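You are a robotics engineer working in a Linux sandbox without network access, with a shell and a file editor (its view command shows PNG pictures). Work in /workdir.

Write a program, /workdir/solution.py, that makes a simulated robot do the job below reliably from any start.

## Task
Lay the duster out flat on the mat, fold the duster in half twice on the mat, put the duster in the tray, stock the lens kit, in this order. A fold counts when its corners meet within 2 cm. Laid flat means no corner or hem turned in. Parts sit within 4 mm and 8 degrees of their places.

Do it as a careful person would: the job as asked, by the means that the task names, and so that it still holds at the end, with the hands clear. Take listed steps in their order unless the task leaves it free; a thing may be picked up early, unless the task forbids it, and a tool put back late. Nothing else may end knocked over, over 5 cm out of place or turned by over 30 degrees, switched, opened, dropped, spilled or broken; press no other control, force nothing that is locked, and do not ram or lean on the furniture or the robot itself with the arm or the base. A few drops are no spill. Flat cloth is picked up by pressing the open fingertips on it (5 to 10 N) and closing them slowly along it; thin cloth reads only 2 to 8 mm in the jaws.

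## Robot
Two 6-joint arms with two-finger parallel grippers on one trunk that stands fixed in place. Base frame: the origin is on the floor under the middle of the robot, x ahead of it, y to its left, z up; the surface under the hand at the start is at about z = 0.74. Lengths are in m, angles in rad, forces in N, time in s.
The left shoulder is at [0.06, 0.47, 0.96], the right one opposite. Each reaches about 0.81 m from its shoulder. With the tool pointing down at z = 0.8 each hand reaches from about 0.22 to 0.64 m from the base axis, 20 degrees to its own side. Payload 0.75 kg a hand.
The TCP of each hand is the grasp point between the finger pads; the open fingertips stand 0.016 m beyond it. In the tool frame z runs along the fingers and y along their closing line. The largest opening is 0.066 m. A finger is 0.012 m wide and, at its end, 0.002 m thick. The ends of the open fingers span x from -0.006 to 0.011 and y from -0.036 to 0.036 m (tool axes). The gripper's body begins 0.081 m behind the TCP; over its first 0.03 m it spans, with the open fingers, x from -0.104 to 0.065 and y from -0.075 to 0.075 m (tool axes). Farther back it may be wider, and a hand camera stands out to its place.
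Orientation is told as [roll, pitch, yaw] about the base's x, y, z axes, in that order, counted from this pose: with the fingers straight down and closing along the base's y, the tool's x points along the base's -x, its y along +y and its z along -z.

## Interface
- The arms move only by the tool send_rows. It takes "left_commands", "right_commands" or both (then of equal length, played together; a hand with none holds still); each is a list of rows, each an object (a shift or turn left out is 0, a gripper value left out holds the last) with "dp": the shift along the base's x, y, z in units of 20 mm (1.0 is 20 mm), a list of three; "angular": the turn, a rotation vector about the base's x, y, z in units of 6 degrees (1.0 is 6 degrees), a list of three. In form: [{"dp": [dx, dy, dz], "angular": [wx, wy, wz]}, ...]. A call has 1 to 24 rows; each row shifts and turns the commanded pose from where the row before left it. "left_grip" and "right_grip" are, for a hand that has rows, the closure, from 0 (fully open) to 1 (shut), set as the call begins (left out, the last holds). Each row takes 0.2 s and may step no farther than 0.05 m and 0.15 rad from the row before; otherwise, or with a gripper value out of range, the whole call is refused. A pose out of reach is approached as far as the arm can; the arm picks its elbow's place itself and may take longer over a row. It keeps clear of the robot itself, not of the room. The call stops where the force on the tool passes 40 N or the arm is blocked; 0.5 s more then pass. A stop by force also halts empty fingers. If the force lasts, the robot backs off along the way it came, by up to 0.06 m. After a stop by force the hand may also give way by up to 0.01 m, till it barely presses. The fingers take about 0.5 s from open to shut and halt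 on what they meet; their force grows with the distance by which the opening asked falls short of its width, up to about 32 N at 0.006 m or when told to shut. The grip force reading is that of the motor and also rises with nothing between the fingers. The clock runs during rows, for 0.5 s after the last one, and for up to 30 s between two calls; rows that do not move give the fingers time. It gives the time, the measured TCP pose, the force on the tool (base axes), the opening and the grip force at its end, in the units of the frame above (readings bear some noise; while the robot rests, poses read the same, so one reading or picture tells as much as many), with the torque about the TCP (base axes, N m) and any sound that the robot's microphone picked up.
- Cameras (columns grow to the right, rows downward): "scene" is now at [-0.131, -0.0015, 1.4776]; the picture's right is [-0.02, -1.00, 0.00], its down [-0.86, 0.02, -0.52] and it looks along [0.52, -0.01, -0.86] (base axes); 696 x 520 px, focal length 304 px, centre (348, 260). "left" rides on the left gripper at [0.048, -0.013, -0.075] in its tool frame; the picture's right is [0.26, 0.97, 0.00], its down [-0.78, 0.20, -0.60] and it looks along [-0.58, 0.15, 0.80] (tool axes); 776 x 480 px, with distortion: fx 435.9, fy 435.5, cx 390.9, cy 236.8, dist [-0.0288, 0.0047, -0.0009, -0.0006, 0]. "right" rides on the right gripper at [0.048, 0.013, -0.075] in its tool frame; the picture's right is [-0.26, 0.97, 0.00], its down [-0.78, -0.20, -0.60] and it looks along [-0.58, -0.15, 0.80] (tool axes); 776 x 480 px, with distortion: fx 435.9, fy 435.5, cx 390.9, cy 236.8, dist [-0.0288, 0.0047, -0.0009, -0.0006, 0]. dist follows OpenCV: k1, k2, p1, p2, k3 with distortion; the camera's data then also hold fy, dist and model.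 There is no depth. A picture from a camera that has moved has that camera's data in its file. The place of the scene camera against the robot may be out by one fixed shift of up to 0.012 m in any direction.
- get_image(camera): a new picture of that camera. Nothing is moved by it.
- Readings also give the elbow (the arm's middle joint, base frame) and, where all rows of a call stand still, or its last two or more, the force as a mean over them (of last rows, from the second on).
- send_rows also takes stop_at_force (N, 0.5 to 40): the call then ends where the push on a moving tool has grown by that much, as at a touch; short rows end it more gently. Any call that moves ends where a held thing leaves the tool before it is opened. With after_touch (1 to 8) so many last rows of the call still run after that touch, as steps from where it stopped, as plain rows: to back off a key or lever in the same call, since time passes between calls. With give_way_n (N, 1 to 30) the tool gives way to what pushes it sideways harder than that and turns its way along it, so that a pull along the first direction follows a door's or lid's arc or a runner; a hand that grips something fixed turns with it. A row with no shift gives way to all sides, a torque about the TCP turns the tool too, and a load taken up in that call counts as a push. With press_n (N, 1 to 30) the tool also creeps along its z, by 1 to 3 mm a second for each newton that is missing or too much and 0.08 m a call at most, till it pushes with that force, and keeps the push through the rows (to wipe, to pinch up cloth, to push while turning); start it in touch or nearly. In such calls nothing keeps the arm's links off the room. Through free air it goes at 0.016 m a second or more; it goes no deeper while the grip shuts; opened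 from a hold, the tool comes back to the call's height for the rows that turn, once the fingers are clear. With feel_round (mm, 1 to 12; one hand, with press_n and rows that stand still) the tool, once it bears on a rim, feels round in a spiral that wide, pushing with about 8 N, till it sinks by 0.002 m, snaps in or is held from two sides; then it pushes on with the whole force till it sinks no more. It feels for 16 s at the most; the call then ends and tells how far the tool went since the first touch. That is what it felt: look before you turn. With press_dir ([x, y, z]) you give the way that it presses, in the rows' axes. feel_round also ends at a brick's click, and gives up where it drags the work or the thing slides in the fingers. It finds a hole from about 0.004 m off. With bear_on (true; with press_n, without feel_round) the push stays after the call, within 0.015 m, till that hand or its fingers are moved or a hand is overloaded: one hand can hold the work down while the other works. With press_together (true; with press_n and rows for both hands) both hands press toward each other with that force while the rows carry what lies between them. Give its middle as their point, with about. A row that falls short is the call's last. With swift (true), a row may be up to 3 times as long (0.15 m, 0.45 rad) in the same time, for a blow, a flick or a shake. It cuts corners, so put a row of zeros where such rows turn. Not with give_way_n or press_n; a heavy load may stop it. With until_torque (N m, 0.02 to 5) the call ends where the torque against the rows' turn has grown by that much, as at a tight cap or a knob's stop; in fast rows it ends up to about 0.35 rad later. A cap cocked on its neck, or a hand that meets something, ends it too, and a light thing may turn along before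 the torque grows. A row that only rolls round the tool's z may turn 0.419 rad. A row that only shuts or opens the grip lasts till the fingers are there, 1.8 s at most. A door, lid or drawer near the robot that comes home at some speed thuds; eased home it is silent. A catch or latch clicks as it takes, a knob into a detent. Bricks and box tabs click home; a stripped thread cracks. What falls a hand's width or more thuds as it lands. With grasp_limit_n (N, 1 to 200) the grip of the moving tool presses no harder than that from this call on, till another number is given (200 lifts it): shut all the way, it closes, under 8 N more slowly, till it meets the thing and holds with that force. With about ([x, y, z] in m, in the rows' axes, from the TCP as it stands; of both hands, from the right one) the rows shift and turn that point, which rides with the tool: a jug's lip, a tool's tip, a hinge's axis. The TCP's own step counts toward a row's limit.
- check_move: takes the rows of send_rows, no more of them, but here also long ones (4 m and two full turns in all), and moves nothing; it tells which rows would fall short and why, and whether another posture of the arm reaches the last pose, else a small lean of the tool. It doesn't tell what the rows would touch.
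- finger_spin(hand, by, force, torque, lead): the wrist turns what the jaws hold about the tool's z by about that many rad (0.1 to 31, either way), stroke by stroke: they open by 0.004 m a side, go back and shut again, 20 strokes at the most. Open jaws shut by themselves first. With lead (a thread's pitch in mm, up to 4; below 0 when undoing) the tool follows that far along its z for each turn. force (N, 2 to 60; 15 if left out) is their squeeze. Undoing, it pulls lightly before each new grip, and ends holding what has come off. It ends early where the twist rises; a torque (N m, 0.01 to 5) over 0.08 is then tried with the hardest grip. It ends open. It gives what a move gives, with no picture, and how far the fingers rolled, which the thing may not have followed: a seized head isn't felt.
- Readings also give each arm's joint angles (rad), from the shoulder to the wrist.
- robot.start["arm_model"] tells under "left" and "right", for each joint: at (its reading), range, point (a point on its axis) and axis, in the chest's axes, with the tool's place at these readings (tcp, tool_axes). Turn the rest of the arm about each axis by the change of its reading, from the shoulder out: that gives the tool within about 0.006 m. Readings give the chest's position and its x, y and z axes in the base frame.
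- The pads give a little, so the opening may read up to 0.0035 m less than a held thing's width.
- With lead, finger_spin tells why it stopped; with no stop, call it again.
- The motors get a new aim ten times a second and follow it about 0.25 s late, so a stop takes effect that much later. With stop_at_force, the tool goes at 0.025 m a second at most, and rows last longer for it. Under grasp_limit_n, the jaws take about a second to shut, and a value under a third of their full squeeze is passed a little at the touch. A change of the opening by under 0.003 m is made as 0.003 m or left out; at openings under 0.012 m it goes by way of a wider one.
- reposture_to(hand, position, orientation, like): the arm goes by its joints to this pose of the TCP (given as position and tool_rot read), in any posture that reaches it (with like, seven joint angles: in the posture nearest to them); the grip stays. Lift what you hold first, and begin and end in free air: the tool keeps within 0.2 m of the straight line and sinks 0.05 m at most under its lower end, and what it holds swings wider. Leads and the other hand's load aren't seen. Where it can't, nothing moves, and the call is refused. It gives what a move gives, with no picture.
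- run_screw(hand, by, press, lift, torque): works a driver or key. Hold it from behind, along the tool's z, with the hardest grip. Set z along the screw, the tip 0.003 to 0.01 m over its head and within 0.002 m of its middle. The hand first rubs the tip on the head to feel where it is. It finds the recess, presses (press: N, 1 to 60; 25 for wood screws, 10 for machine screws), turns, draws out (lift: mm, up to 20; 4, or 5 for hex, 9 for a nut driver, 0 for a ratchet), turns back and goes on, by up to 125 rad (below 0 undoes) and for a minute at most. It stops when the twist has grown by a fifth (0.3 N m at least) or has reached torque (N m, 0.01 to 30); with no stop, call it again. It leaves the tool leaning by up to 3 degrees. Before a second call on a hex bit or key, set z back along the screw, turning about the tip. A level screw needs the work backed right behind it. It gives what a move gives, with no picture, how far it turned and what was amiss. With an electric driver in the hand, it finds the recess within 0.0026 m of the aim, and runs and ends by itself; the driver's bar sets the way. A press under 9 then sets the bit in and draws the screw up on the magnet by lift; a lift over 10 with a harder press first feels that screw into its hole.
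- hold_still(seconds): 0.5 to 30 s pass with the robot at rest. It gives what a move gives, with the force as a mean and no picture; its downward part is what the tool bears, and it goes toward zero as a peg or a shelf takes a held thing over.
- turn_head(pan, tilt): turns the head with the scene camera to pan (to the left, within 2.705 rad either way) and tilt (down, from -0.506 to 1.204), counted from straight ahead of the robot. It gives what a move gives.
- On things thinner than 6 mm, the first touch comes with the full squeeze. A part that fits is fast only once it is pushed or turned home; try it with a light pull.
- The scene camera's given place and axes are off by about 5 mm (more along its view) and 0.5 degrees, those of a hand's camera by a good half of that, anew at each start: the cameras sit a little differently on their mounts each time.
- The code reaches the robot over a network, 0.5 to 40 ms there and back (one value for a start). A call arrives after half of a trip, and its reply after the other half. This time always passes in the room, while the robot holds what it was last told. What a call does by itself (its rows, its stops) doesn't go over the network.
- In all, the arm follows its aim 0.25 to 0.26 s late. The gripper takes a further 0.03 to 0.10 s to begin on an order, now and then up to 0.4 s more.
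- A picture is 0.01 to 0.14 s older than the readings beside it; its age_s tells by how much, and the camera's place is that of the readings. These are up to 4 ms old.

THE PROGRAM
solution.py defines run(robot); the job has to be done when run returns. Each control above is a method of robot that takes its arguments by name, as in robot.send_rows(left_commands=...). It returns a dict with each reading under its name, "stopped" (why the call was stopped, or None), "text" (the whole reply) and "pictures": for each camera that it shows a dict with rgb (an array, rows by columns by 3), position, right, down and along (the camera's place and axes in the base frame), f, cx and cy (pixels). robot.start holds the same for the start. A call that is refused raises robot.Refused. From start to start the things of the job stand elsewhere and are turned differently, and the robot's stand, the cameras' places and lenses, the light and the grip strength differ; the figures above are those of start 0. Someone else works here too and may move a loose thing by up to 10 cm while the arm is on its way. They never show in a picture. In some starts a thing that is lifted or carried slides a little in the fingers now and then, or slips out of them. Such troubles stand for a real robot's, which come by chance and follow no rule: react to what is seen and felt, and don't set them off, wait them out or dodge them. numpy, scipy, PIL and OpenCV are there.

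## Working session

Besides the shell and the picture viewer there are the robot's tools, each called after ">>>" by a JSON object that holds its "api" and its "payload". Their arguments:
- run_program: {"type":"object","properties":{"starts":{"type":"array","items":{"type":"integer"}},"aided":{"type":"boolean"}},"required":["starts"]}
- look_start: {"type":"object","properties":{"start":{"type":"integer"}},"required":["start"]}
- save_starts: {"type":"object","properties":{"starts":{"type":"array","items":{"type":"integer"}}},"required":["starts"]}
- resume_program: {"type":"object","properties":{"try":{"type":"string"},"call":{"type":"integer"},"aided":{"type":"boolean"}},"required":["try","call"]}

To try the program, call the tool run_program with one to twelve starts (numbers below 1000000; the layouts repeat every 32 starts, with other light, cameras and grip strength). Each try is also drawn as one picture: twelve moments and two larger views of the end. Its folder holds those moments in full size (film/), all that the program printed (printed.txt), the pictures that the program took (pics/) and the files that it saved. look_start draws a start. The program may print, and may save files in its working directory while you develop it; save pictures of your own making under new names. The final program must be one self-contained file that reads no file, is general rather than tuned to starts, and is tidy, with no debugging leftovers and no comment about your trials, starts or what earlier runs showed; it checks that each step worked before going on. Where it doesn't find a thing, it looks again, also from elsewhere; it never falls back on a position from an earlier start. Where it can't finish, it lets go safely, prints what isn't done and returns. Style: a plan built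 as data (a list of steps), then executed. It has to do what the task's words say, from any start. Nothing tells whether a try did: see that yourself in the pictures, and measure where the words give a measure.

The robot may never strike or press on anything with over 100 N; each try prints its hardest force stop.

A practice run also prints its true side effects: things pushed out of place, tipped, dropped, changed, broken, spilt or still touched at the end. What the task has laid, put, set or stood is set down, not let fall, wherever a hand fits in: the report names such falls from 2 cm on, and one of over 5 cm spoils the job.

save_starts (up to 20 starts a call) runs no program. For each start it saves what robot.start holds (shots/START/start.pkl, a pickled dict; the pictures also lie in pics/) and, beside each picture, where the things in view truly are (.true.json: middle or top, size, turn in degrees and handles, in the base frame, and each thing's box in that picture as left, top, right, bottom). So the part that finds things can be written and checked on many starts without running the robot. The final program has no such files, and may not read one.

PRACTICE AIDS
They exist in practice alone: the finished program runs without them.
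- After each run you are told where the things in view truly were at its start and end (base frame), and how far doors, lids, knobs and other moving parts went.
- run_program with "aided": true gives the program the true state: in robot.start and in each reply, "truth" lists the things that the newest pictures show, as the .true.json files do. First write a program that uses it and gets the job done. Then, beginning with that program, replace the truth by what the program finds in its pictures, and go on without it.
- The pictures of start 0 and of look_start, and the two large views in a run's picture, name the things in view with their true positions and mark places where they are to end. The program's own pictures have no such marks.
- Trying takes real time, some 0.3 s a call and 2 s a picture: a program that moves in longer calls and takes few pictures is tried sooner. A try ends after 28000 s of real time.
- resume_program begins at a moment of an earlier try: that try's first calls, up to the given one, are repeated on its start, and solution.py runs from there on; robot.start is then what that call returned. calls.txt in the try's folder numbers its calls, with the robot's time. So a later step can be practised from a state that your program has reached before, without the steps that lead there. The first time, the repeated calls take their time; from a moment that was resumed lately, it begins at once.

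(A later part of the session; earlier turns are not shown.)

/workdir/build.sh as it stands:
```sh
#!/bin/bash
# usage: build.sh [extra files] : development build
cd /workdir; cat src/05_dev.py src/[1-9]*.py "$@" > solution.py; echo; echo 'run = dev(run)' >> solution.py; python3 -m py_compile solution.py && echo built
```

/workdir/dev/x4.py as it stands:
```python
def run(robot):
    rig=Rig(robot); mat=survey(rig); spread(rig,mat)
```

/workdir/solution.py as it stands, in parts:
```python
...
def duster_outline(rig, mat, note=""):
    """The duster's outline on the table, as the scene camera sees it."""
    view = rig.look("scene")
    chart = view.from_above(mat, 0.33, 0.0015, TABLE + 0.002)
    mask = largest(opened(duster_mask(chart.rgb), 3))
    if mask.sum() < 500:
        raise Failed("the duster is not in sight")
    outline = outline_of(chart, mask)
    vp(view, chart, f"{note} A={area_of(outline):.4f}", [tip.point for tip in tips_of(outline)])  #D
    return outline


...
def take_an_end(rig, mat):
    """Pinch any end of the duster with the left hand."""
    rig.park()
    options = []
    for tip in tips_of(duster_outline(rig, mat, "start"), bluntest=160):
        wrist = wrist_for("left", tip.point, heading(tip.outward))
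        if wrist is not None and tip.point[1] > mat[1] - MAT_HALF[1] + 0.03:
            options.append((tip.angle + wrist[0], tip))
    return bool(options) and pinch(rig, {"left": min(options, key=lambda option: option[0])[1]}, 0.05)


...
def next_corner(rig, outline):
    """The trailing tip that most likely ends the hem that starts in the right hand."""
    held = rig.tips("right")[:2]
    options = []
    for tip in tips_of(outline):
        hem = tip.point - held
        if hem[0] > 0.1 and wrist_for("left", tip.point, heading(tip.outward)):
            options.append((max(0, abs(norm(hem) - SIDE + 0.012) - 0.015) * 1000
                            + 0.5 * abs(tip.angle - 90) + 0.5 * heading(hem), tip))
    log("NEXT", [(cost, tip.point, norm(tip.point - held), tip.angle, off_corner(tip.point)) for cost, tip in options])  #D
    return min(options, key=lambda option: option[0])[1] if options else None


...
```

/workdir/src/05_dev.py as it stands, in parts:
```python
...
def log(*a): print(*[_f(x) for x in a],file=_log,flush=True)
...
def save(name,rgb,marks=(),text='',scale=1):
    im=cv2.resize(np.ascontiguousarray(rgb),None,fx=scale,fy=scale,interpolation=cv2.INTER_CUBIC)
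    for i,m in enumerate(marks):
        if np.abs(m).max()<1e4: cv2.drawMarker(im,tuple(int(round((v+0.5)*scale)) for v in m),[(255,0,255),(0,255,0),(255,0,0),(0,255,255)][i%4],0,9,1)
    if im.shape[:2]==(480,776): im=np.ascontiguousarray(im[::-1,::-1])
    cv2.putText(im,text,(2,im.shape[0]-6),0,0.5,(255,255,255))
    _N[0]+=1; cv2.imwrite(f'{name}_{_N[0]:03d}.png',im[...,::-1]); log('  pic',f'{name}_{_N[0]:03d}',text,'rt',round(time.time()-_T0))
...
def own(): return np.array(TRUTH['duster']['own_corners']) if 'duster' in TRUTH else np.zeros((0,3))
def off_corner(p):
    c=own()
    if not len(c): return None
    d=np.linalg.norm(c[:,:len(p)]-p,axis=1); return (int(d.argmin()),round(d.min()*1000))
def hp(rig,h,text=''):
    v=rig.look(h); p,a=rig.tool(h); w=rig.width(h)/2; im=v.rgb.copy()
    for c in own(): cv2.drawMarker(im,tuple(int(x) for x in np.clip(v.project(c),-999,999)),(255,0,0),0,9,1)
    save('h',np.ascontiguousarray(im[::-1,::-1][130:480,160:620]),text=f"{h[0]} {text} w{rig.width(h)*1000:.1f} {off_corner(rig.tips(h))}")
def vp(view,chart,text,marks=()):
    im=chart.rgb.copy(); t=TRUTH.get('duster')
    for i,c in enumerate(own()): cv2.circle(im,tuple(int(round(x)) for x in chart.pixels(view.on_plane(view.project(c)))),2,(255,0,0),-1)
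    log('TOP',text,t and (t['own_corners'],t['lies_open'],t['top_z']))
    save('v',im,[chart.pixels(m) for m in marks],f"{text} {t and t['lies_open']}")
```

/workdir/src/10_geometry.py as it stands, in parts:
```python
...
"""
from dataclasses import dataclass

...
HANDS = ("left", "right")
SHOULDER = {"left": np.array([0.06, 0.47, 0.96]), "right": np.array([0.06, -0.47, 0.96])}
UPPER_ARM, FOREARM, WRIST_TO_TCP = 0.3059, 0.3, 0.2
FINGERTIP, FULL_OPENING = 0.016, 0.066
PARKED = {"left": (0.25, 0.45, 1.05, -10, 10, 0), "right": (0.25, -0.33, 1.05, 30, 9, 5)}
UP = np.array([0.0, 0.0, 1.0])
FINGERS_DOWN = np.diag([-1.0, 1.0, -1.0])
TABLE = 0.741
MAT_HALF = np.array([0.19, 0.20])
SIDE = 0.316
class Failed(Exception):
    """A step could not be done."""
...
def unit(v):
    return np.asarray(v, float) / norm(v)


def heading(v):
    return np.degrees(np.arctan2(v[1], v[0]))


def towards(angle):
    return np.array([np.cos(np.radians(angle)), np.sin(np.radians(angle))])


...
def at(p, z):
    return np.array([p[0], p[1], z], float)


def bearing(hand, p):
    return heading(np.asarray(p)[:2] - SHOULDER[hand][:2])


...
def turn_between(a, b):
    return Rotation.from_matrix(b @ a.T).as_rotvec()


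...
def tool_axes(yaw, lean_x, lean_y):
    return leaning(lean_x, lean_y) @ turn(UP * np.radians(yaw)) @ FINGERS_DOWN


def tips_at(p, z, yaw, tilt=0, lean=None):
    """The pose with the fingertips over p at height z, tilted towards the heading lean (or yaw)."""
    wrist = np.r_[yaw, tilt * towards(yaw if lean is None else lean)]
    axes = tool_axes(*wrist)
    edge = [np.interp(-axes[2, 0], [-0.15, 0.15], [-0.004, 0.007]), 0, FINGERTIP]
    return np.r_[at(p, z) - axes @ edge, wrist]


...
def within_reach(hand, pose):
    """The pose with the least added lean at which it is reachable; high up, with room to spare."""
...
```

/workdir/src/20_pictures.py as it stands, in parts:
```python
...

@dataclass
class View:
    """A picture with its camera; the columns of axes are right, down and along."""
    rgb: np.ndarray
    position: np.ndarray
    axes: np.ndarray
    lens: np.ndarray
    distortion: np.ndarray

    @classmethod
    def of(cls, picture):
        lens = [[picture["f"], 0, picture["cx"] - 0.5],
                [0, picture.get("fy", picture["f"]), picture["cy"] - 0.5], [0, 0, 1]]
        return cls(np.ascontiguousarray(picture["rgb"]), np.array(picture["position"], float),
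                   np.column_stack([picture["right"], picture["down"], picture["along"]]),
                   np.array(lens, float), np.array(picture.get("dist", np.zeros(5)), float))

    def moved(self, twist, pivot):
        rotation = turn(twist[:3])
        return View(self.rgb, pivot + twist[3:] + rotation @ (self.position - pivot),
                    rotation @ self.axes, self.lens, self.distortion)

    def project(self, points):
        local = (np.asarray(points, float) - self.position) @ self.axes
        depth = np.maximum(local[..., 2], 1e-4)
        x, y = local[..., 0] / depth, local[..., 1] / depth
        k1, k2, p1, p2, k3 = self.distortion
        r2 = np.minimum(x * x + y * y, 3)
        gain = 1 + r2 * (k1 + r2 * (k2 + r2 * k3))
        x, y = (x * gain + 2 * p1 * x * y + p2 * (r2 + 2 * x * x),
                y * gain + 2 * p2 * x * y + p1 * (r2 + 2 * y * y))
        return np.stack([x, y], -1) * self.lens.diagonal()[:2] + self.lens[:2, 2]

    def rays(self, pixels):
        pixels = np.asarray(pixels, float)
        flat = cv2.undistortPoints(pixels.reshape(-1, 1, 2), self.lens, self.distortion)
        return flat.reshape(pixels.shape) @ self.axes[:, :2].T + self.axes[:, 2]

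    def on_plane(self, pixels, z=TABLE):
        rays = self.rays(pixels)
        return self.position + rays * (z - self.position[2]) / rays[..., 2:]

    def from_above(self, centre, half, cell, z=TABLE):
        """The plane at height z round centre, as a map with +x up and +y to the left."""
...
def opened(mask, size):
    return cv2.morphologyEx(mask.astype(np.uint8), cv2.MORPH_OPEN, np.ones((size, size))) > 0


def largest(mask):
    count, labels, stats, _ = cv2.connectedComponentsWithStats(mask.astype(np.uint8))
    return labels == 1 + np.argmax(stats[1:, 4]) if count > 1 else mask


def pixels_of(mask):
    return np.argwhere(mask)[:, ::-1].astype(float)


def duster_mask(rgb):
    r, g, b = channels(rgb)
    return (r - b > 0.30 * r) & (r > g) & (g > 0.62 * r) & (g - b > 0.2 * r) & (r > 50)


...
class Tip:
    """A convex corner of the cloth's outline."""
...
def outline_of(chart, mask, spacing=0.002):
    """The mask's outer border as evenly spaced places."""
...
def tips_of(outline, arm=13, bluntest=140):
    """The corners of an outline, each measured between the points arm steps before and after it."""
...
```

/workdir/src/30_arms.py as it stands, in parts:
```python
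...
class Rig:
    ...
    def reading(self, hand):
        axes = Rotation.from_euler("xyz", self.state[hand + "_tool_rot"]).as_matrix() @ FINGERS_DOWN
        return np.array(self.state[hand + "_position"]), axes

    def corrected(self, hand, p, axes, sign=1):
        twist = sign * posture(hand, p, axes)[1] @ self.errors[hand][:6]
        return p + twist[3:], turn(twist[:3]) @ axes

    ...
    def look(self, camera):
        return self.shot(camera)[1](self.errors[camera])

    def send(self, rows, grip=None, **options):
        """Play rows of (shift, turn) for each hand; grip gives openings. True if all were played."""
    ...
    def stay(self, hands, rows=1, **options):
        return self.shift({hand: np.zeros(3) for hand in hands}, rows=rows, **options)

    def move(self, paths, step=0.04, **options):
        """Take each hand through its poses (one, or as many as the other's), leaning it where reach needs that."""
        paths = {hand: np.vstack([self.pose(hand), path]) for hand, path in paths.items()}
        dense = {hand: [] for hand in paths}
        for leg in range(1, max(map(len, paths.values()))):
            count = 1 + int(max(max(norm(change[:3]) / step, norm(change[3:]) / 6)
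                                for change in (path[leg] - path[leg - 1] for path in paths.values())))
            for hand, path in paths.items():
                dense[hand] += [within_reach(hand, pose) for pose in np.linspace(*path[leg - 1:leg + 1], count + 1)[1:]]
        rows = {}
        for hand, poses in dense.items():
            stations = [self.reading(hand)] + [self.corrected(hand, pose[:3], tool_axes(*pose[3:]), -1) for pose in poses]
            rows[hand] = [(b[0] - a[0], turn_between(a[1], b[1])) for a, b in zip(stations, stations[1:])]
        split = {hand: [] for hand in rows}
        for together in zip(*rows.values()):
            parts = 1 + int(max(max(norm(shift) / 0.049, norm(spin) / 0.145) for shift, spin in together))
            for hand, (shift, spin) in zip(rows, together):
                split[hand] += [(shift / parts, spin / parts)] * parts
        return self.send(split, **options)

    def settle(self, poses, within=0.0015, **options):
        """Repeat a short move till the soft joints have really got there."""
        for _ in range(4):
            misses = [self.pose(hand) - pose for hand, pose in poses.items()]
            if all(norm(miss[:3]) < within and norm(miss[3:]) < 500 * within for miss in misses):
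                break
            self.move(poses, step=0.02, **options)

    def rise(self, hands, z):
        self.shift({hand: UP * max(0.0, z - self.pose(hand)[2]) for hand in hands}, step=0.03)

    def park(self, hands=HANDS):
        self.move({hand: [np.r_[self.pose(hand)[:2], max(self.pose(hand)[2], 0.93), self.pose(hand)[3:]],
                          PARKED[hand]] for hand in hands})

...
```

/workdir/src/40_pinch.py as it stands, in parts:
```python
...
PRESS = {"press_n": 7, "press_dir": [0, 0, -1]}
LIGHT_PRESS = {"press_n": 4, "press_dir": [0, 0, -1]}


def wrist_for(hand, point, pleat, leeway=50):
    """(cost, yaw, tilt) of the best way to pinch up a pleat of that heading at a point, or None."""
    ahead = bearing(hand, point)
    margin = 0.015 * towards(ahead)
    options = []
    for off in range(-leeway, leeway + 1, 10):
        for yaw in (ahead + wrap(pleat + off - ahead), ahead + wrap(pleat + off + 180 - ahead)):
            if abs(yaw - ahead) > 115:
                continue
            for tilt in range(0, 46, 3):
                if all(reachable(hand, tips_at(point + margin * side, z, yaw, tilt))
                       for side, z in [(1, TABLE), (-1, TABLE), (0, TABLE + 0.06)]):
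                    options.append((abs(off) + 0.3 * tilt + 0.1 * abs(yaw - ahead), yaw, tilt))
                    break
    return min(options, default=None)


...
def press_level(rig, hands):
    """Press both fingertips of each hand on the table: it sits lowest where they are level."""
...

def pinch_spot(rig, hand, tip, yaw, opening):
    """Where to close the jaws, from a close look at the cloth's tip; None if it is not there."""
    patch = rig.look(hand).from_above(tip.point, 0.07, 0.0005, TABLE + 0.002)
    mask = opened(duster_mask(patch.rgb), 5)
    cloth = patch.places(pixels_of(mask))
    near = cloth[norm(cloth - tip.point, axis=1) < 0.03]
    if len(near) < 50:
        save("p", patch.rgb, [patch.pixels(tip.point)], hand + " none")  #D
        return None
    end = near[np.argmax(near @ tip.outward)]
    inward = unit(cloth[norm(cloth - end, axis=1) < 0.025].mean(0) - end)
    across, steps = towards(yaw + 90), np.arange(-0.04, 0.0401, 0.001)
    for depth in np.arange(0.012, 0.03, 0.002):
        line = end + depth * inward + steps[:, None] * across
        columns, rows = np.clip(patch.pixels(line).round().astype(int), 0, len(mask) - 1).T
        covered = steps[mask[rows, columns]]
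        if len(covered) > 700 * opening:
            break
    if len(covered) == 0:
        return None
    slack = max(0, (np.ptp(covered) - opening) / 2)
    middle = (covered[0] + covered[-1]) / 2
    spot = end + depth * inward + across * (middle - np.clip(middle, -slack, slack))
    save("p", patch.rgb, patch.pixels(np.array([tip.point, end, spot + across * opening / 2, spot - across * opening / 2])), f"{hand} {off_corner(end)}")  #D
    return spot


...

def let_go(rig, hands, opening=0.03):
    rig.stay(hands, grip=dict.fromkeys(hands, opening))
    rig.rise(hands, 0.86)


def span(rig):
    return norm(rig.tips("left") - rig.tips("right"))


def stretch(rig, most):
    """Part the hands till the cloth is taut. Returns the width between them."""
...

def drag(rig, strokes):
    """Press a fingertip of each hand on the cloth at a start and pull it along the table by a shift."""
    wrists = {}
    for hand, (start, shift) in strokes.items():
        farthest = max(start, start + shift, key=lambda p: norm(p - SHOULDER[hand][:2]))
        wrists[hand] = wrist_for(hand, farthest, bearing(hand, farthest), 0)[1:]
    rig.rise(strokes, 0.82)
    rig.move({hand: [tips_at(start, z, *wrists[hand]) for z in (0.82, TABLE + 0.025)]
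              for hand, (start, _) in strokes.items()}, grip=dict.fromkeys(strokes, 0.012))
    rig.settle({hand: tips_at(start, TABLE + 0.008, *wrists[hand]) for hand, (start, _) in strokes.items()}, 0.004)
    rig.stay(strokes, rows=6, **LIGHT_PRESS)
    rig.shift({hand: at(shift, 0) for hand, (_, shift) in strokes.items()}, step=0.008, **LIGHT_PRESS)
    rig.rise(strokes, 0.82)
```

View /workdir/pics/a.png

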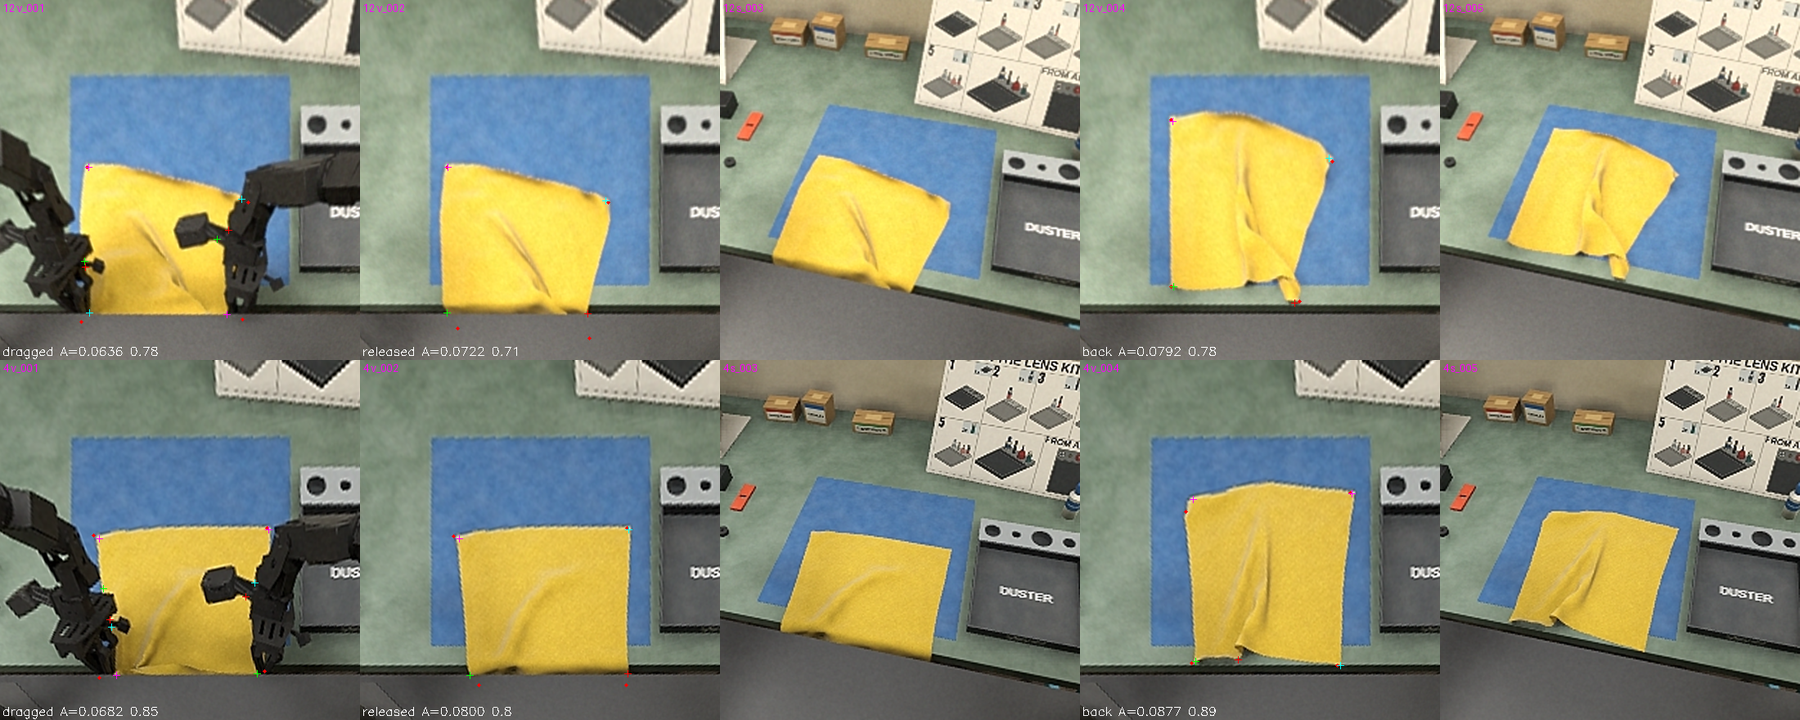

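```bash
cd /workdir; python3 - <<'EOF'
p='src/30_arms.py'; s=open(p).read()
a=s.index('    def move(self'); b=s.index('    def settle(self')
s=s[:a]+'''    def rows_through(self, paths):
        rows = {}
        for hand, poses in paths.items():
            stations = [self.reading(hand)] + [self.corrected(hand, pose[:3], tool_axes(*pose[3:]), -1) for pose in poses]
            rows[hand] = [(b[0] - a[0], turn_between(a[1], b[1])) for a, b in zip(stations, stations[1:])]
        split = {hand: [] for hand in rows}
        for together in zip(*rows.values()):
            parts = 1 + int(max(max(norm(shift) / 0.049, norm(spin) / 0.145) for shift, spin in together))
            for hand, (shift, spin) in zip(rows, together):
                split[hand] += [(shift / parts, spin / parts)] * parts
        return split

    def move(self, paths, step=0.04, **options):
        """Take each hand through its poses (one, or as many as the other's), leaning it where reach needs that."""
        paths = {hand: np.vstack([self.pose(hand), path]) for hand, path in paths.items()}
        dense = {hand: [] for hand in paths}
        for leg in range(1, max(map(len, paths.values()))):
            count = 1 + int(max(max(norm(change[:3]) / step, norm(change[3:]) / 6)
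                                for change in (path[leg] - path[leg - 1] for path in paths.values())))
            for hand, path in paths.items():
                dense[hand] += [within_reach(hand, pose) for pose in np.linspace(*path[leg - 1:leg + 1], count + 1)[1:]]
        while not self.send(self.rows_through(dense), **options):
            done = np.argmin(sum(norm((np.array(poses) - self.pose(hand)) * POSE_SCALE, axis=1)
                                 for hand, poses in dense.items()))
            dense = {hand: poses[done + 2:] for hand, poses in dense.items()}
            if self.state["stopped"] or not any(dense.values()):
                return False
        return True

'''+s[b:]
open(p,'w').write(s)
p='src/10_geometry.py'; s=open(p).read()
s=s.replace('UP = np.array','POSE_SCALE = np.array([1, 1, 1, 0.002, 0.002, 0.002])\nUP = np.array')
open(p,'w').write(s)

p='src/20_pictures.py'; s=open(p).read()
s=s.replace('''def duster_mask(rgb):''','''def sample(mask, pixels):
    """The mask's values at these pixels; False outside the picture."""
    columns, rows = np.moveaxis(np.clip(np.round(pixels), -1, mask.shape[::-1]).astype(int) + 1, -1, 0)
    return np.pad(mask, 1)[rows, columns]


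def duster_mask(rgb):''')
open(p,'w').write(s)

p='src/40_pinch.py'; s=open(p).read()
a=s.index('def pinch_spot'); b=s.index('def let_go')
s=s[:a]+'''@dataclass
class Hold:
    """Where to pinch: at a tip of the cloth, in a pleat of that heading.

    With an offset the jaws close that far from the tip; without, across the tip itself.
    """
    tip: Tip
    pleat: float
    offset: np.ndarray = None

    @classmethod
    def across(cls, tip):
        return cls(tip, heading(tip.outward))

    def wrist(self, hand):
        if self.offset is None:
            return wrist_for(hand, self.tip.point - 0.02 * self.tip.outward, self.pleat, 50)
        return wrist_for(hand, self.tip.point + self.offset, self.pleat, 20)


def viewpoint(point, z, yaw, tilt, aside=0.0):
    """A pose from which the hand's camera sees a point between the open fingers."""
    pose = tips_at(point, z, yaw, tilt)
    pose[:3] = at(point, z) - tool_axes(*pose[3:]) @ [-0.028, aside, 0.095]
    return pose


def height_of(views, point):
    """The height of the cloth's border, which the first view shows over a point of the table."""
    masks = [duster_mask(view.rgb) for view in views]
    pixel = views[0].project(at(point, TABLE))
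    steps = np.linspace(-0.012, 0.012, 25)
    square = np.array([(x, y, 0) for x in steps for y in steps])

    def mismatch(z):
        points = views[0].on_plane(pixel, z) + square
        one, other = (sample(mask, view.project(points)) for mask, view in zip(masks, views))
        return np.mean(one != other) + 0.3 * (z - TABLE)

    return min(TABLE + np.arange(0, 0.05, 0.002), key=mismatch)


def pinch_spot(views, hold, yaw, opening):
    """Where to close the jaws, from two close views of the tip; None if it is not there."""
    def cloth_at(z, around, radius):
        chart = views[0].from_above(around, 0.08, 0.0005, z)
        mask = opened(duster_mask(chart.rgb), 5)
        places = chart.places(pixels_of(mask))
        return chart, mask, places[norm(places - around, axis=1) < radius]

    _, _, cloth = cloth_at(TABLE, hold.tip.point, 0.035)
    if len(cloth) < 50:
        save("p", views[0].rgb, text="none")  #D
        return None
    seen = cloth[np.argmax(cloth @ hold.tip.outward)]
    z = height_of(views, seen)
    end = views[0].on_plane(views[0].project(at(seen, TABLE)), z)[:2]
    chart, mask, cloth = cloth_at(z, end, 0.025)
    across, steps = towards(yaw + 90), np.arange(-0.05, 0.0501, 0.001)
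    if hold.offset is not None:
        spot = end + hold.offset
    else:
        inward = unit(cloth.mean(0) - end)
        for depth in np.arange(0.012, 0.027, 0.002):
            covered = steps[sample(mask, chart.pixels(end + depth * inward + steps[:, None] * across))]
            if len(covered) > 1000 * opening + 3:
                break
        if len(covered) == 0:
            return None
        slack = max(0, (np.ptp(covered) - opening) / 2 - 0.003)
        middle = (covered[0] + covered[-1]) / 2
        spot = end + depth * inward + across * (middle - np.clip(middle, -slack, slack))
    save("p", chart.rgb, chart.pixels(np.array([hold.tip.point, end, spot + across * opening / 2, spot - across * opening / 2])), f"z{(z - TABLE) * 1000:.0f} {off_corner(at(end, z))}")  #D
    return spot


def holding(rig, hand):
    return 0.0005 < rig.width(hand) < 0.025


def close_on(rig, spots, wrists, opening):
    """Press the fingertips on the spots, close them along the cloth and lift. Returns the hands that missed."""
    poses = {hand: tips_at(spot, TABLE + 0.009, *wrists[hand]) for hand, spot in spots.items()}
    rig.move({hand: [pose + np.r_[height * UP, 0, 0, 0] for height in (0.04, 0.012)] for hand, pose in poses.items()},
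             step=0.02, grip=dict.fromkeys(spots, opening))
    rig.settle(poses, 0.002)
    press_level(rig, spots)
    for hand in spots: hp(rig, hand)  #D
    if not rig.stay(spots, grip=dict.fromkeys(spots, 0), **PRESS):
        rig.stay(spots, grip=dict.fromkeys(spots, 0), **PRESS)
    rig.shift({hand: 0.055 * UP for hand in spots})
    for hand in spots: hp(rig, hand); log("PINCH", hand, opening, wrists[hand], rig.width(hand), off_corner(rig.tips(hand)))  #D
    return [hand for hand in spots if not holding(rig, hand)]


def pinch(rig, holds, opening=0.04):
    """Pinch up the cloth at each given hand's hold. True if every hand has it."""
    wrists = {hand: hold.wrist(hand)[1:] for hand, hold in holds.items()}
    waiting = list(holds)
    rig.rise(waiting, 0.86)
    for attempt in range(3):
        views = {hand: [] for hand in waiting}
        for aside in (0.03, 0.0):
            poses = {hand: viewpoint(holds[hand].tip.point, TABLE, *wrists[hand], aside * SIDE_OF[hand])
                     for hand in waiting}
            if aside and not attempt:
                poses = {hand: [np.r_[pose[:2], 0.88, pose[3:]], pose] for hand, pose in poses.items()}
            rig.move(poses, grip=dict.fromkeys(waiting, FULL_OPENING))
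            for hand in waiting:
                views[hand].insert(0, rig.look(hand))
        spots = {hand: pinch_spot(views[hand], holds[hand], wrists[hand][0], opening) for hand in waiting}
        if any(spot is None for spot in spots.values()):
            return False
        waiting = close_on(rig, spots, wrists, opening)
        if not waiting:
            return True
        opening = min(FULL_OPENING, opening + 0.008)
    return False


'''+s[b:]
s=s.replace('\nLIGHT_PRESS = {"press_n": 4, "press_dir": [0, 0, -1]}','').replace('LIGHT_PRESS','PRESS')
s=s.replace('def wrist_for(hand, point, pleat, leeway=50)','def wrist_for(hand, point, pleat, leeway)').replace('range(0, 46, 3)','range(0, 43, 3)')
a=s.index('def drag')
s=s[:a]+'''def stroke_wrist(hand, start, shift):
    farthest = max(start, start + shift, key=lambda p: norm(p - SHOULDER[hand][:2]))
    return wrist_for(hand, farthest, bearing(hand, farthest), 0)


def drag(rig, strokes):
    """Press the fingertips of each hand on the cloth at a start and pull it along the table by a shift."""
    wrists = {hand: stroke_wrist(hand, *stroke)[1:] for hand, stroke in strokes.items()}
    rig.rise(strokes, 0.82)
    rig.move({hand: [tips_at(start, z, *wrists[hand]) for z in (0.82, TABLE + 0.025)]
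              for hand, (start, _) in strokes.items()}, grip=dict.fromkeys(strokes, 0))
    rig.settle({hand: tips_at(start, TABLE + 0.008, *wrists[hand]) for hand, (start, _) in strokes.items()}, 0.004)
    rig.stay(strokes, rows=7, **PRESS)
    rig.shift({hand: at(shift, 0) for hand, (_, shift) in strokes.items()}, step=0.006, **PRESS)
    rig.rise(strokes, 0.82)
'''
open(p,'w').write(s)
p='src/10_geometry.py'; s=open(p).read()
s=s.replace('SHOULDER = {','SIDE_OF = {"left": 1, "right": -1}\nSHOULDER = {')
open(p,'w').write(s)
EOF
cat > src/50_spread.py <<'EOF'


# ---------------------------------------------------------------- spreading the duster

def duster_outline(rig, mat, note=""):
    """The duster's outline on the table, as the scene camera sees it."""
    view = rig.look("scene")
    chart = view.from_above(mat, 0.33, 0.0015, TABLE + 0.002)
    mask = largest(opened(duster_mask(chart.rgb), 3))
    if mask.sum() < 500:
        raise Failed("the duster is not in sight")
    outline = outline_of(chart, mask)
    vp(view, chart, f"{note} A={area_of(outline):.4f}", [tip.point for tip in tips_of(outline)])  #D
    return outline


def area_of(outline):
    return cv2.contourArea(outline.astype(np.float32))


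def hanging_shape(rig, hands):
    """How far the duster hangs below the fingertips, and the area that it spans."""
    top = np.mean([rig.tips(hand) for hand in hands], axis=0)
    view = rig.look("scene")
    frame = [top + [0, y, z] for y, z in [(-0.25, 0.02), (0.25, 0.02), (0.25, -0.55), (-0.25, -0.55)]]
    below = cv2.fillConvexPoly(np.zeros(view.rgb.shape[:2]), view.project(frame).round().astype(np.int32), 1) > 0
    pixels = pixels_of(largest(opened(duster_mask(view.rgb), 2) & below))
    if len(pixels) < 50:
        return SIDE, 0.0
    rays = view.rays(pixels)
    points = view.position + rays * (top[0] - view.position[0]) / rays[:, :1]
    area = area_of(cv2.convexHull(points[:, 1:].astype(np.float32)))
    save("s", view.rgb[0:360, 170:530], [view.project(c) - [170, 0] for c in own()], f"D={top[2] - points[:, 2].min():.3f} A={area:.3f} {[off_corner(rig.tips(h)) for h in hands]}")  #D
    return np.clip(top[2] - points[:, 2].min(), 0.15, 0.43), area


def hands_holding(rig):
    return [hand for hand in HANDS if holding(rig, hand)]


def take_an_end(rig, mat):
    """Pinch any end of the duster with the left hand."""
    rig.park()
    options = []
    for tip in tips_of(duster_outline(rig, mat, "start"), bluntest=160):
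        wrist = Hold.across(tip).wrist("left")
        if wrist is not None and tip.point[1] > mat[1] - MAT_HALF[1] + 0.02:
            options.append((tip.angle + wrist[0], tip))
    if options:
        pinch(rig, {"left": Hold.across(min(options, key=lambda option: option[0])[1])})


def hand_over(rig, mat):
    """Trail the duster out with the left hand and take its trailing tip with the right.

    Returns the length of cloth between the hands.
    """
    landing = np.array([mat[0] - 0.13, min(mat[1] - 0.11, 0.12)])
    way = towards(45)
    rig.park(["right"])
    rig.move({"left": [tips_at(rig.tips("left"), max(0.95, rig.tips("left")[2]), rig.pose("left")[3]),
                       tips_at(landing + [0, 0.03], 1.23, -45, 50)]})
    rig.stay(["left"], rows=4)
    length, _ = hanging_shape(rig, ["left"])
    rig.move({"left": [tips_at(landing - 0.05 * way, TABLE + length + 0.03, -45, 40),
                       tips_at(landing + 0.06 * way, TABLE + length - 0.05, -45, 30),
                       tips_at(landing + (length - 0.03) * way, TABLE + 0.06, -30, 10)]}, step=0.03)
    if not holding(rig, "left"):
        return 0.0
    tips = [tip for tip in tips_of(duster_outline(rig, mat, "trailed")) if Hold.across(tip).wrist("right")]
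    if tips:
        pinch(rig, {"right": Hold.across(min(tips, key=lambda tip: tip.point @ way))})
    return span(rig)


def abreast(rig, hands, y, width, x, z, tilt, lean=None):
    """Poses for the hands on a line across the table, the right one at y."""
    poses = {}
    for hand in hands:
        pose = rig.pose(hand)
        p = (x, y + width if hand == "left" else y)
        yaw = 85 if hand == "right" or pose[3] > bearing(hand, pose) + 20 else -90
        poses[hand] = tips_at(p, z, yaw, tilt, bearing(hand, p) if lean is None else lean)
    return poses


def carry(rig, hands, y, width, stations, **options):
    poses = [abreast(rig, hands, y, width, *station) for station in stations]
    rig.move({hand: [pose[hand] for pose in poses] for hand in hands}, **options)


def hang(rig, mat, hands):
    """Hang the duster taut from the hands. Returns its width, depth and area."""
    width = min(span(rig), 0.40) - 0.01 if len(hands) == 2 else 0.0
    hung = abreast(rig, hands, min(mat[1] - 0.14, 0.06), width, mat[0] - 0.04, 1.15 if width else 1.2, 35)
    rig.move({hand: [rig.pose(hand) + np.r_[0.10 * UP, 0, 0, 0], hung[hand]] for hand in hands})
    if width:
        width = stretch(rig, 0.43) - 0.006
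    else:
        rig.stay(hands, rows=4)
    return (width, *hanging_shape(rig, hands))


def farthest_x(y):
    """How far ahead the right hand gets at y when it is raised."""
    return SHOULDER["right"][0] + np.sqrt(0.755 ** 2 - (y - SHOULDER["right"][1]) ** 2)


def lay(rig, hands, y, width, depth, touch, ending):
    """Let the hanging cloth touch down at x = touch and trail it towards the robot through the last stations."""
    touch = min(touch, farthest_x(y))
    log("LAY", width, depth, y, touch)  #D
    carry(rig, hands, y, width, [(touch, TABLE + depth + 0.04, 35), (touch - 0.06, TABLE + depth - 0.03, 35), *ending],
          step=0.025)


def next_corner(rig, outline):
    """The trailing tip that most likely ends the hem that starts in the right hand."""
    held = rig.tips("right")[:2]
    options = []
    for tip in tips_of(outline):
        hem = tip.point - held
        if hem[0] > 0.1 and norm(hem) > 0.2 and Hold.across(tip).wrist("left"):
            options.append((max(0, abs(norm(hem) - SIDE + 0.015) - 0.015) * 1000
                            + 0.5 * abs(tip.angle - 90) + 0.5 * heading(hem), tip))
    log("NEXT", [(cost, tip.point, norm(tip.point - held), tip.angle, off_corner(tip.point)) for cost, tip in options])  #D
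    return min(options, key=lambda option: option[0])[1] if options else None


def take_next_corner(rig, mat, hands, width, depth):
    """Lay the hanging cloth down, and take its trailing corner with the left hand."""
    y = np.clip(max(mat[1] - 0.15, 0.03), mat[1] - 0.18, mat[1] + 0.25 - width)
    near = mat[0] - MAT_HALF[0]
    rest = max(0.02, depth - 0.24)
    lay(rig, hands, y, width, depth, near + depth + 0.07, [(near + 0.03, TABLE + rest + 0.03, 25), (near, TABLE + rest, 25)])
    if "left" in hands:
        let_go(rig, ["left"])
    rig.park(["left"])
    if holding(rig, "right"):
        corner = next_corner(rig, duster_outline(rig, mat, "laid"))
        if corner is None:
            let_go(rig, ["right"])
        else:
            pinch(rig, {"left": Hold.across(corner)})


def open_out(rig, mat):
    """Pass the duster from corner to corner till it hangs open, and lay it with two free corners within reach."""
    rounds = 0
    for _ in range(14):
        hands = hands_holding(rig)
        log("ROUND", rig.state["time"], hands, rounds)  #D
        if not hands:
            take_an_end(rig, mat)
        elif hands == ["left"]:
            rounds = 0
            if hand_over(rig, mat) < 0.27 and holding(rig, "right"):
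                let_go(rig, ["left"])
                rig.park(["left"])
        else:
            width, depth, area = hang(rig, mat, hands)
            if hands_holding(rig) != hands:
                continue
            if area > 0.068 and len(hands) == 2:
                near = mat[0] - MAT_HALF[0]
                lay(rig, hands, min(mat[1] - 0.14, max(0.03, mat[1] - 0.18)), width, depth, near + 0.28,
                    [(near - 0.05, TABLE + 0.15, 10), (near + 0.03, TABLE + 0.11, 15), (near + 0.03, TABLE + 0.025, 15)])
                let_go(rig, hands)
                return
            if len(hands) == 2 and (rounds >= 1 or width < 0.2):
                let_go(rig, ["right"])
                continue
            rounds += len(hands) == 2
            take_next_corner(rig, mat, hands, width, depth)
    raise Failed("the duster would not open")


def far_corners(outline):
    """The left and right end of the far hem, or None."""
    middle = outline.mean(0)
    options = []
    for left, right in permutations(tips_of(outline, bluntest=145), 2):
        hem = left.point - right.point
        ahead = towards(heading(hem) - 90)
        if 0.22 < norm(hem) < 0.34 and ahead[0] > 0.75 and (left.point - middle) @ ahead > 0.03:
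            options.append((abs(norm(hem) - SIDE) * 1000 + 0.5 * (abs(left.angle - 90) + abs(right.angle - 90))
                            + 500 * np.max((outline - left.point) @ ahead), left, right))
    return min(options, key=lambda option: option[0])[1:] if options else None


def turn_over(rig, mat):
    """Hang the duster by its far hem and trail it out till that hem drops over the table's edge."""
    rig.park()
    corners = far_corners(duster_outline(rig, mat, "open"))
    if corners is None:
        return False
    along = unit(corners[0].point - corners[1].point)
    ahead = towards(heading(along) - 90)
    holds = {hand: Hold(Tip(tip.point, unit(ahead + SIDE_OF[hand] * along), 90), heading(along),
                        -0.025 * ahead - 0.012 * SIDE_OF[hand] * along) for hand, tip in zip(HANDS, corners)}
    if not all(hold.wrist(hand) for hand, hold in holds.items()) or not pinch(rig, holds):
        return False
    width, depth, area = hang(rig, mat, HANDS)
    if area < 0.068 or len(hands_holding(rig)) < 2:
        return False
    edge = mat[0] - MAT_HALF[0] - 0.025
    lay(rig, HANDS, mat[1] - 0.03 - width / 2, width, depth, edge + 0.40,
        [(edge + 0.03, TABLE + 0.05, 10), (edge - 0.04, TABLE + 0.016, 30, 180)])
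    rig.stay(HANDS, grip=dict.fromkeys(HANDS, 0.03))
    rig.shift({hand: np.array([0.04, 0, 0.08]) for hand in HANDS})
    return True


def draw_onto_mat(rig, mat):
    """Pull the duster onto the mat by its far corners."""
    for _ in range(4):
        rig.park()
        corners = far_corners(duster_outline(rig, mat, "draw"))
        if corners is None:
            return
        strokes = {}
        for hand, tip in zip(HANDS, corners):
            goal = mat + [0.145, -0.03 + SIDE_OF[hand] * (SIDE / 2 + 0.003)]
            starts = [tip.point - [back, 0.03 * SIDE_OF[hand]] for back in np.arange(0.03, 0.1, 0.01)]
            strokes[hand] = next(((start, goal - tip.point) for start in starts
                                  if stroke_wrist(hand, start, goal - tip.point)), (starts[0], goal - tip.point))
        if max(norm(shift) for _, shift in strokes.values()) < 0.015:
            return
        if stroke_wrist("right", *strokes["right"]):
            drag(rig, strokes)
        else:
            for start, shift in strokes.values():
                drag(rig, {"left": (start, shift * min(1, 0.055 / norm(shift)))})


def spread(rig, mat):
    open_out(rig, mat)
    if turn_over(rig, mat):
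        draw_onto_mat(rig, mat)
EOF
sed -i 's/^from dataclasses import dataclass/&\nfrom itertools import permutations/' src/10_geometry.py
./build.sh dev/x4.py
```

```text
built
```

>>> {"api": "run_program", "payload": {"starts": [1,2,30,8,5,12], "aided": true}}

```text
start 1: the program ran to its end; ended at 226 s after 166 calls; force stops 0; side effects: lens cloth is still touched; picture: runs/021_start1/film.png
truly, at the start (base frame, m): duster middle [0.448, 0.166, 0.763], its own corners [[0.369, 0.222, 0.741], [0.459, 0.182, 0.742], [0.532, 0.06, 0.741], [0.54, 0.192, 0.742]], 20% lying open; mat top [0.463, 0.189, 0.741], turned -90.0 degrees; tray top [0.403, -0.136, 0.744], turned -90.0 degrees; lens spray bottle middle [0.439, -0.324, 0.788], turned 95.0 degrees; lens brush middle [0.584, -0.278, 0.79], turned -62.0 degrees; air blower middle [0.647, -0.208, 0.79], turned 89.0 degrees; swab tube middle [0.651, -0.292, 0.78], turned 47.0 degrees; tray middle [0.435, -0.136, 0.752], turned -90.0 degrees
truly, at the end (base frame, m): duster middle [0.404, 0.098, 1.121], its own corners [[0.398, 0.032, 1.03], [0.451, 0.038, 1.093], [0.416, 0.183, 1.022], [0.431, 0.271, 1.184]], 17% lying open; mat top [0.463, 0.189, 0.741], turned -90.0 degrees; tray top [0.403, -0.136, 0.744], turned -90.0 degrees; lens spray bottle middle [0.439, -0.324, 0.788], turned 95.0 degrees; lens brush middle [0.584, -0.278, 0.79], turned -62.0 degrees; air blower middle [0.647, -0.208, 0.79], turned 89.0 degrees; swab tube middle [0.651, -0.292, 0.78], turned 47.0 degrees; tray middle [0.435, -0.136, 0.752], turned -90.0 degrees

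start 2: the program ran to its end; ended at 196 s after 139 calls; force stops 0; side effects: lens cloth is still touched; picture: runs/021_start2/film.png
truly, at the start (base frame, m): duster middle [0.551, 0.108, 0.761], its own corners [[0.515, 0.182, 0.741], [0.577, 0.123, 0.75], [0.607, -0.019, 0.741], [0.642, 0.106, 0.741]], 22% lying open; mat top [0.513, 0.089, 0.741], turned -90.0 degrees; tray top [0.453, -0.236, 0.744], turned -90.0 degrees; lens spray bottle middle [0.444, -0.391, 0.788], turned 132.0 degrees; lens brush middle [0.662, -0.441, 0.79], turned -110.0 degrees; air blower middle [0.713, -0.398, 0.79], turned -99.0 degrees; swab tube middle [0.37, -0.423, 0.78], turned 1.0 degrees; tray middle [0.485, -0.236, 0.752], turned -90.0 degrees
truly, at the end (base frame, m): duster middle [0.468, 0.061, 1.146], its own corners [[0.485, 0.302, 1.159], [0.424, 0.051, 1.032], [0.474, -0.154, 1.158], [0.422, 0.074, 1.078]], 17% lying open; mat top [0.513, 0.089, 0.741], turned -90.0 degrees; tray top [0.453, -0.236, 0.744], turned -90.0 degrees; lens spray bottle middle [0.444, -0.391, 0.788], turned 132.0 degrees; lens brush middle [0.662, -0.441, 0.79], turned -110.0 degrees; air blower middle [0.713, -0.398, 0.79], turned -99.0 degrees; swab tube middle [0.37, -0.423, 0.78], turned 1.0 degrees; tray middle [0.485, -0.236, 0.752], turned -90.0 degrees

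start 30: the program ran to its end; ended at 245 s after 174 calls; force stops 0; side effects: lens cloth is still touched; picture: runs/021_start30/film.png
truly, at the start (base frame, m): duster middle [0.494, 0.23, 0.762], its own corners [[0.465, 0.326, 0.741], [0.517, 0.25, 0.758], [0.569, 0.114, 0.741], [0.407, 0.165, 0.746]], 24% lying open; mat top [0.463, 0.289, 0.741], turned -90.0 degrees; tray top [0.403, -0.036, 0.744], turned -90.0 degrees; lens spray bottle middle [0.296, -0.193, 0.788], turned 57.0 degrees; lens brush middle [0.572, -0.243, 0.79], turned -87.0 degrees; air blower middle [0.407, -0.235, 0.79], turned -28.0 degrees; swab tube middle [0.505, -0.21, 0.78], turned -75.0 degrees; tray middle [0.435, -0.036, 0.752], turned -90.0 degrees
truly, at the end (base frame, m): duster middle [0.434, 0.169, 1.025], its own corners [[0.455, 0.294, 1.137], [0.442, 0.305, 0.884], [0.393, 0.102, 0.88], [0.465, 0.063, 1.133]], 16% lying open; mat top [0.463, 0.289, 0.741], turned -90.0 degrees; tray top [0.409, -0.046, 0.744], turned -88.0 degrees; lens spray bottle middle [0.296, -0.193, 0.788], turned 57.0 degrees; lens brush middle [0.572, -0.243, 0.79], turned -87.0 degrees; air blower middle [0.407, -0.235, 0.79], turned -28.0 degrees; swab tube middle [0.505, -0.21, 0.78], turned -75.0 degrees; tray middle [0.441, -0.045, 0.752], turned -88.0 degrees

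start 8: the program ran to its end; ended at 188 s after 111 calls; force stops 0; side effects: lens cloth is still touched; picture: runs/021_start8/film.png
truly, at the start (base frame, m): duster middle [0.472, 0.224, 0.763], its own corners [[0.415, 0.292, 0.741], [0.484, 0.229, 0.746], [0.571, 0.125, 0.741], [0.444, 0.181, 0.741]], 19% lying open; mat top [0.513, 0.239, 0.741], turned -90.0 degrees; tray top [0.453, -0.086, 0.744], turned -90.0 degrees; lens spray bottle middle [0.515, -0.265, 0.788], turned -111.0 degrees; lens brush middle [0.654, -0.163, 0.79], turned -59.0 degrees; air blower middle [0.416, -0.238, 0.79], turned 22.0 degrees; swab tube middle [0.534, -0.32, 0.78], turned -174.0 degrees; tray middle [0.485, -0.086, 0.752], turned -90.0 degrees
truly, at the end (base frame, m): duster middle [0.537, 0.339, 0.767], its own corners [[0.396, 0.231, 0.741], [0.533, 0.271, 0.741], [0.661, 0.396, 0.809], [0.592, 0.314, 0.749]], 26% lying open; mat top [0.513, 0.239, 0.741], turned -90.0 degrees; tray top [0.453, -0.086, 0.744], turned -90.0 degrees; lens spray bottle middle [0.515, -0.265, 0.788], turned -111.0 degrees; lens brush middle [0.654, -0.163, 0.79], turned -59.0 degrees; air blower middle [0.416, -0.238, 0.79], turned 22.0 degrees; swab tube middle [0.534, -0.32, 0.78], turned -174.0 degrees; clamp bar middle [0.588, 0.589, 0.744], turned 0.0 degrees; thumb nut middle [0.473, 0.584, 0.747], turned -90.0 degrees; lens wipe carton middle [0.933, 0.349, 0.757], turned -87.0 degrees; backup battery middle [0.623, 0.694, 0.761], turned -86.0 degrees; thumb nut middle [0.398, 0.584, 0.747], turned -90.0 degrees; ferrule carton middle [0.938, 0.509, 0.777], turned -95.0 degrees; supply module middle [0.523, 0.694, 0.761], turned -95.0 degrees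; thumb nut middle [0.433, 0.649, 0.747], turned -90.0 degrees; spare fuse carton middle [0.933, 0.619, 0.762], turned -86.0 degrees
EXC

start 5: the program ran to its end; ended at 195 s after 111 calls; force stops 0; side effects: lens cloth is still touched; picture: runs/021_start5/film.png
truly, at the start (base frame, m): duster middle [0.408, 0.177, 0.761], its own corners [[0.355, 0.236, 0.741], [0.423, 0.199, 0.752], [0.508, 0.087, 0.741], [0.47, 0.186, 0.748]], 18% lying open; mat top [0.463, 0.189, 0.741], turned -90.0 degrees; tray top [0.403, -0.136, 0.744], turned -90.0 degrees; lens spray bottle middle [0.314, -0.331, 0.788], turned -83.0 degrees; lens brush middle [0.646, -0.291, 0.79], turned -87.0 degrees; air blower middle [0.58, -0.361, 0.79], turned -106.0 degrees; swab tube middle [0.619, -0.131, 0.78], turned -168.0 degrees; tray middle [0.435, -0.136, 0.752], turned -90.0 degrees
truly, at the end (base frame, m): duster middle [0.495, 0.305, 0.76], its own corners [[0.336, 0.234, 0.741], [0.444, 0.198, 0.744], [0.614, 0.33, 0.803], [0.503, 0.383, 0.745]], 25% lying open; mat top [0.463, 0.189, 0.741], turned -90.0 degrees; tray top [0.403, -0.136, 0.744], turned -90.0 degrees; lens spray bottle middle [0.314, -0.331, 0.788], turned -83.0 degrees; lens brush middle [0.646, -0.291, 0.79], turned -87.0 degrees; air blower middle [0.58, -0.361, 0.79], turned -106.0 degrees; swab tube middle [0.619, -0.131, 0.78], turned -168.0 degrees; clamp bar middle [0.538, 0.539, 0.744], turned 0.0 degrees; thumb nut middle [0.423, 0.534, 0.747], turned -90.0 degrees; lens wipe carton middle [0.883, 0.299, 0.757], turned -87.0 degrees; backup battery middle [0.573, 0.644, 0.761], turned -86.0 degrees; thumb nut middle [0.348, 0.534, 0.747], turned -90.0 degrees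; ferrule carton middle [0.888, 0.459, 0.777], turned -95.0 degrees; supply module middle [0.473, 0.644, 0.761], turned -95.0 degrees; thumb nut middle [0.383, 0.599, 0.747], turned -90.0 degrees; spare fuse carton middle [0.883, 0.569, 0.762], turned -86.0 degrees
EXC

start 12: the program ran to its end; ended at 314 s after 219 calls; force stops 2, the hardest at 40 N; side effects: lens cloth is still touched; picture: runs/021_start12/film.png
truly, at the start (base frame, m): duster middle [0.391, 0.083, 0.762], its own corners [[0.373, 0.175, 0.741], [0.422, 0.103, 0.742], [0.36, -0.069, 0.741], [0.452, 0.092, 0.741]], 22% lying open; mat top [0.463, 0.139, 0.741], turned -90.0 degrees; tray top [0.403, -0.186, 0.744], turned -90.0 degrees; lens spray bottle middle [0.618, -0.238, 0.788], turned -127.0 degrees; lens brush middle [0.716, -0.339, 0.79], turned -85.0 degrees; air blower middle [0.48, -0.356, 0.79], turned 139.0 degrees; swab tube middle [0.376, -0.4, 0.78], turned -12.0 degrees; tray middle [0.435, -0.186, 0.752], turned -90.0 degrees
truly, at the end (base frame, m): duster middle [0.416, 0.107, 1.068], its own corners [[0.444, 0.23, 1.149], [0.369, 0.154, 0.933], [0.422, 0.024, 1.106], [0.374, 0.079, 0.959]], 15% lying open; mat top [0.463, 0.139, 0.741], turned -90.0 degrees; tray top [0.403, -0.186, 0.744], turned -90.0 degrees; lens spray bottle middle [0.618, -0.238, 0.788], turned -127.0 degrees; lens brush middle [0.716, -0.339, 0.79], turned -85.0 degrees; air blower middle [0.48, -0.356, 0.79], turned 139.0 degrees; swab tube middle [0.376, -0.4, 0.78], turned -12.0 degrees; tray middle [0.435, -0.186, 0.752], turned -90.0 degrees
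```

```bash
cd /workdir; for s in 1 2 5 8 12 30; do echo == $s; grep -E '^(PINCH|ROUND|[A-Za-z]*Error|.*Failed)' runs/021_start$s/log.txt | sed -E "s/[][',]//g; s/PINCH /P/; s/ROUND/R/; s/left/L/g; s/right/R/g; s/([0-9]+)\.[0-9]{4} ([0-9]+) 0/\1 \2 0/" | tr '\n' ';' | cut -c1-900; echo; done; python3 dev/m.py 021 12 160 v,s 0 70
```

```text
== 1
R 16.0  0;PL 0.04 42 0 0.0003 3 40;PL 0.048 42 0 0.0022 3 24;R 60.2 L 0;R 72.8 L 0;R 84.4 L 0;PR 0.04 62 42 0.0019 1 42;R 114.3 L R 0;PL 0.04 15 0 0.0022 2 20;R 154.1 L R 1;PL 0.04 -130 0 0.0 3 46;PR 0.04 49 0 0.0031 1 79;PL 0.048 -130 0 0.0012 3 1;

== 2
R 16.4  0;PL 0.04 -97 0 0.0022 0 49;R 43.4 L 0;PR 0.04 56 0 0.0027 2 2;R 73.9 L R 0;PL 0.04 4 0 0.0 1 26;PL 0.048 4 0 0.002 3 18;R 136.2 L R 1;PL 0.04 -109 0 0.003 0 18;PR 0.04 70 0 0.0022 2 2;

== 5
R 16.3  0;PL 0.04 -5 0 0.0032 2 18;R 41.4 L 0;R 52.9 L 0;R 64.7 L 0;R 76.5 L 0;R 88.5 L 0;R 100.5 L 0;R 112.1 L 0;R 123.8 L 0;R 135.5 L 0;R 147.2 L 0;R 159.1 L 0;R 170.7 L 0;R 182.9 L 0;    raise Failed("the duster would not open");<run_path>.Failed: the duster would not open;

== 8
R 16.7  0;PL 0.04 -8 12 0.0024 2 8;R 37.5 L 0;R 48.8 L 0;R 60.4 L 0;R 72.0 L 0;R 83.4 L 0;R 94.9 L 0;R 106.7 L 0;R 118.2 L 0;R 130.0 L 0;R 141.8 L 0;R 153.3 L 0;R 164.7 L 0;R 176.5 L 0;    raise Failed("the duster would not open");<run_path>.Failed: the duster would not open;

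== 12
R 16.3  0;PL 0.04 42 0 0.002 0 37;R 37.1 L 0;R 49.5 L 0;R 60.8 L 0;R 72.4 L 0;R 83.8 L 0;R 95.3 L 0;R 106.7 L 0;R 118.6 L 0;PR 0.04 47.494 42 0.0018 2 53;R 155.3 R 0;PL 0.04 39 0 0.004 0 26;R 187.3 L R 0;PL 0.04 3 0 0.0 1 39;PL 0.048 3 0 0.0018 1 20;R 242.1 L R 1;PL 0.04 -117 0 0.0 0 50;PR 0.04 62 0 0.0018 2 37;PL 0.048 -117 0 0.0022 0 14;

== 30
R 16.0  0;PL 0.04 -32 0 0.0023 0 25;R 37.8 L 0;PR 0.04 10 36 0.002 2 45;R 77.0 R 0;R 90.5  0;PL 0.04 -54 0 0.002 0 13;R 112.9 L 0;R 124.1 L 0;PR 0.04 47 33 0.0027 2 33;R 155.7 L R 0;PL 0.04 -6 0 0.002 1 15;R 193.0 L R 1;PL 0.04 -104.312 0 0.0023 0 28;PR 0.04 75.688 21 0.002 3 19;

(1920, 1920)
```

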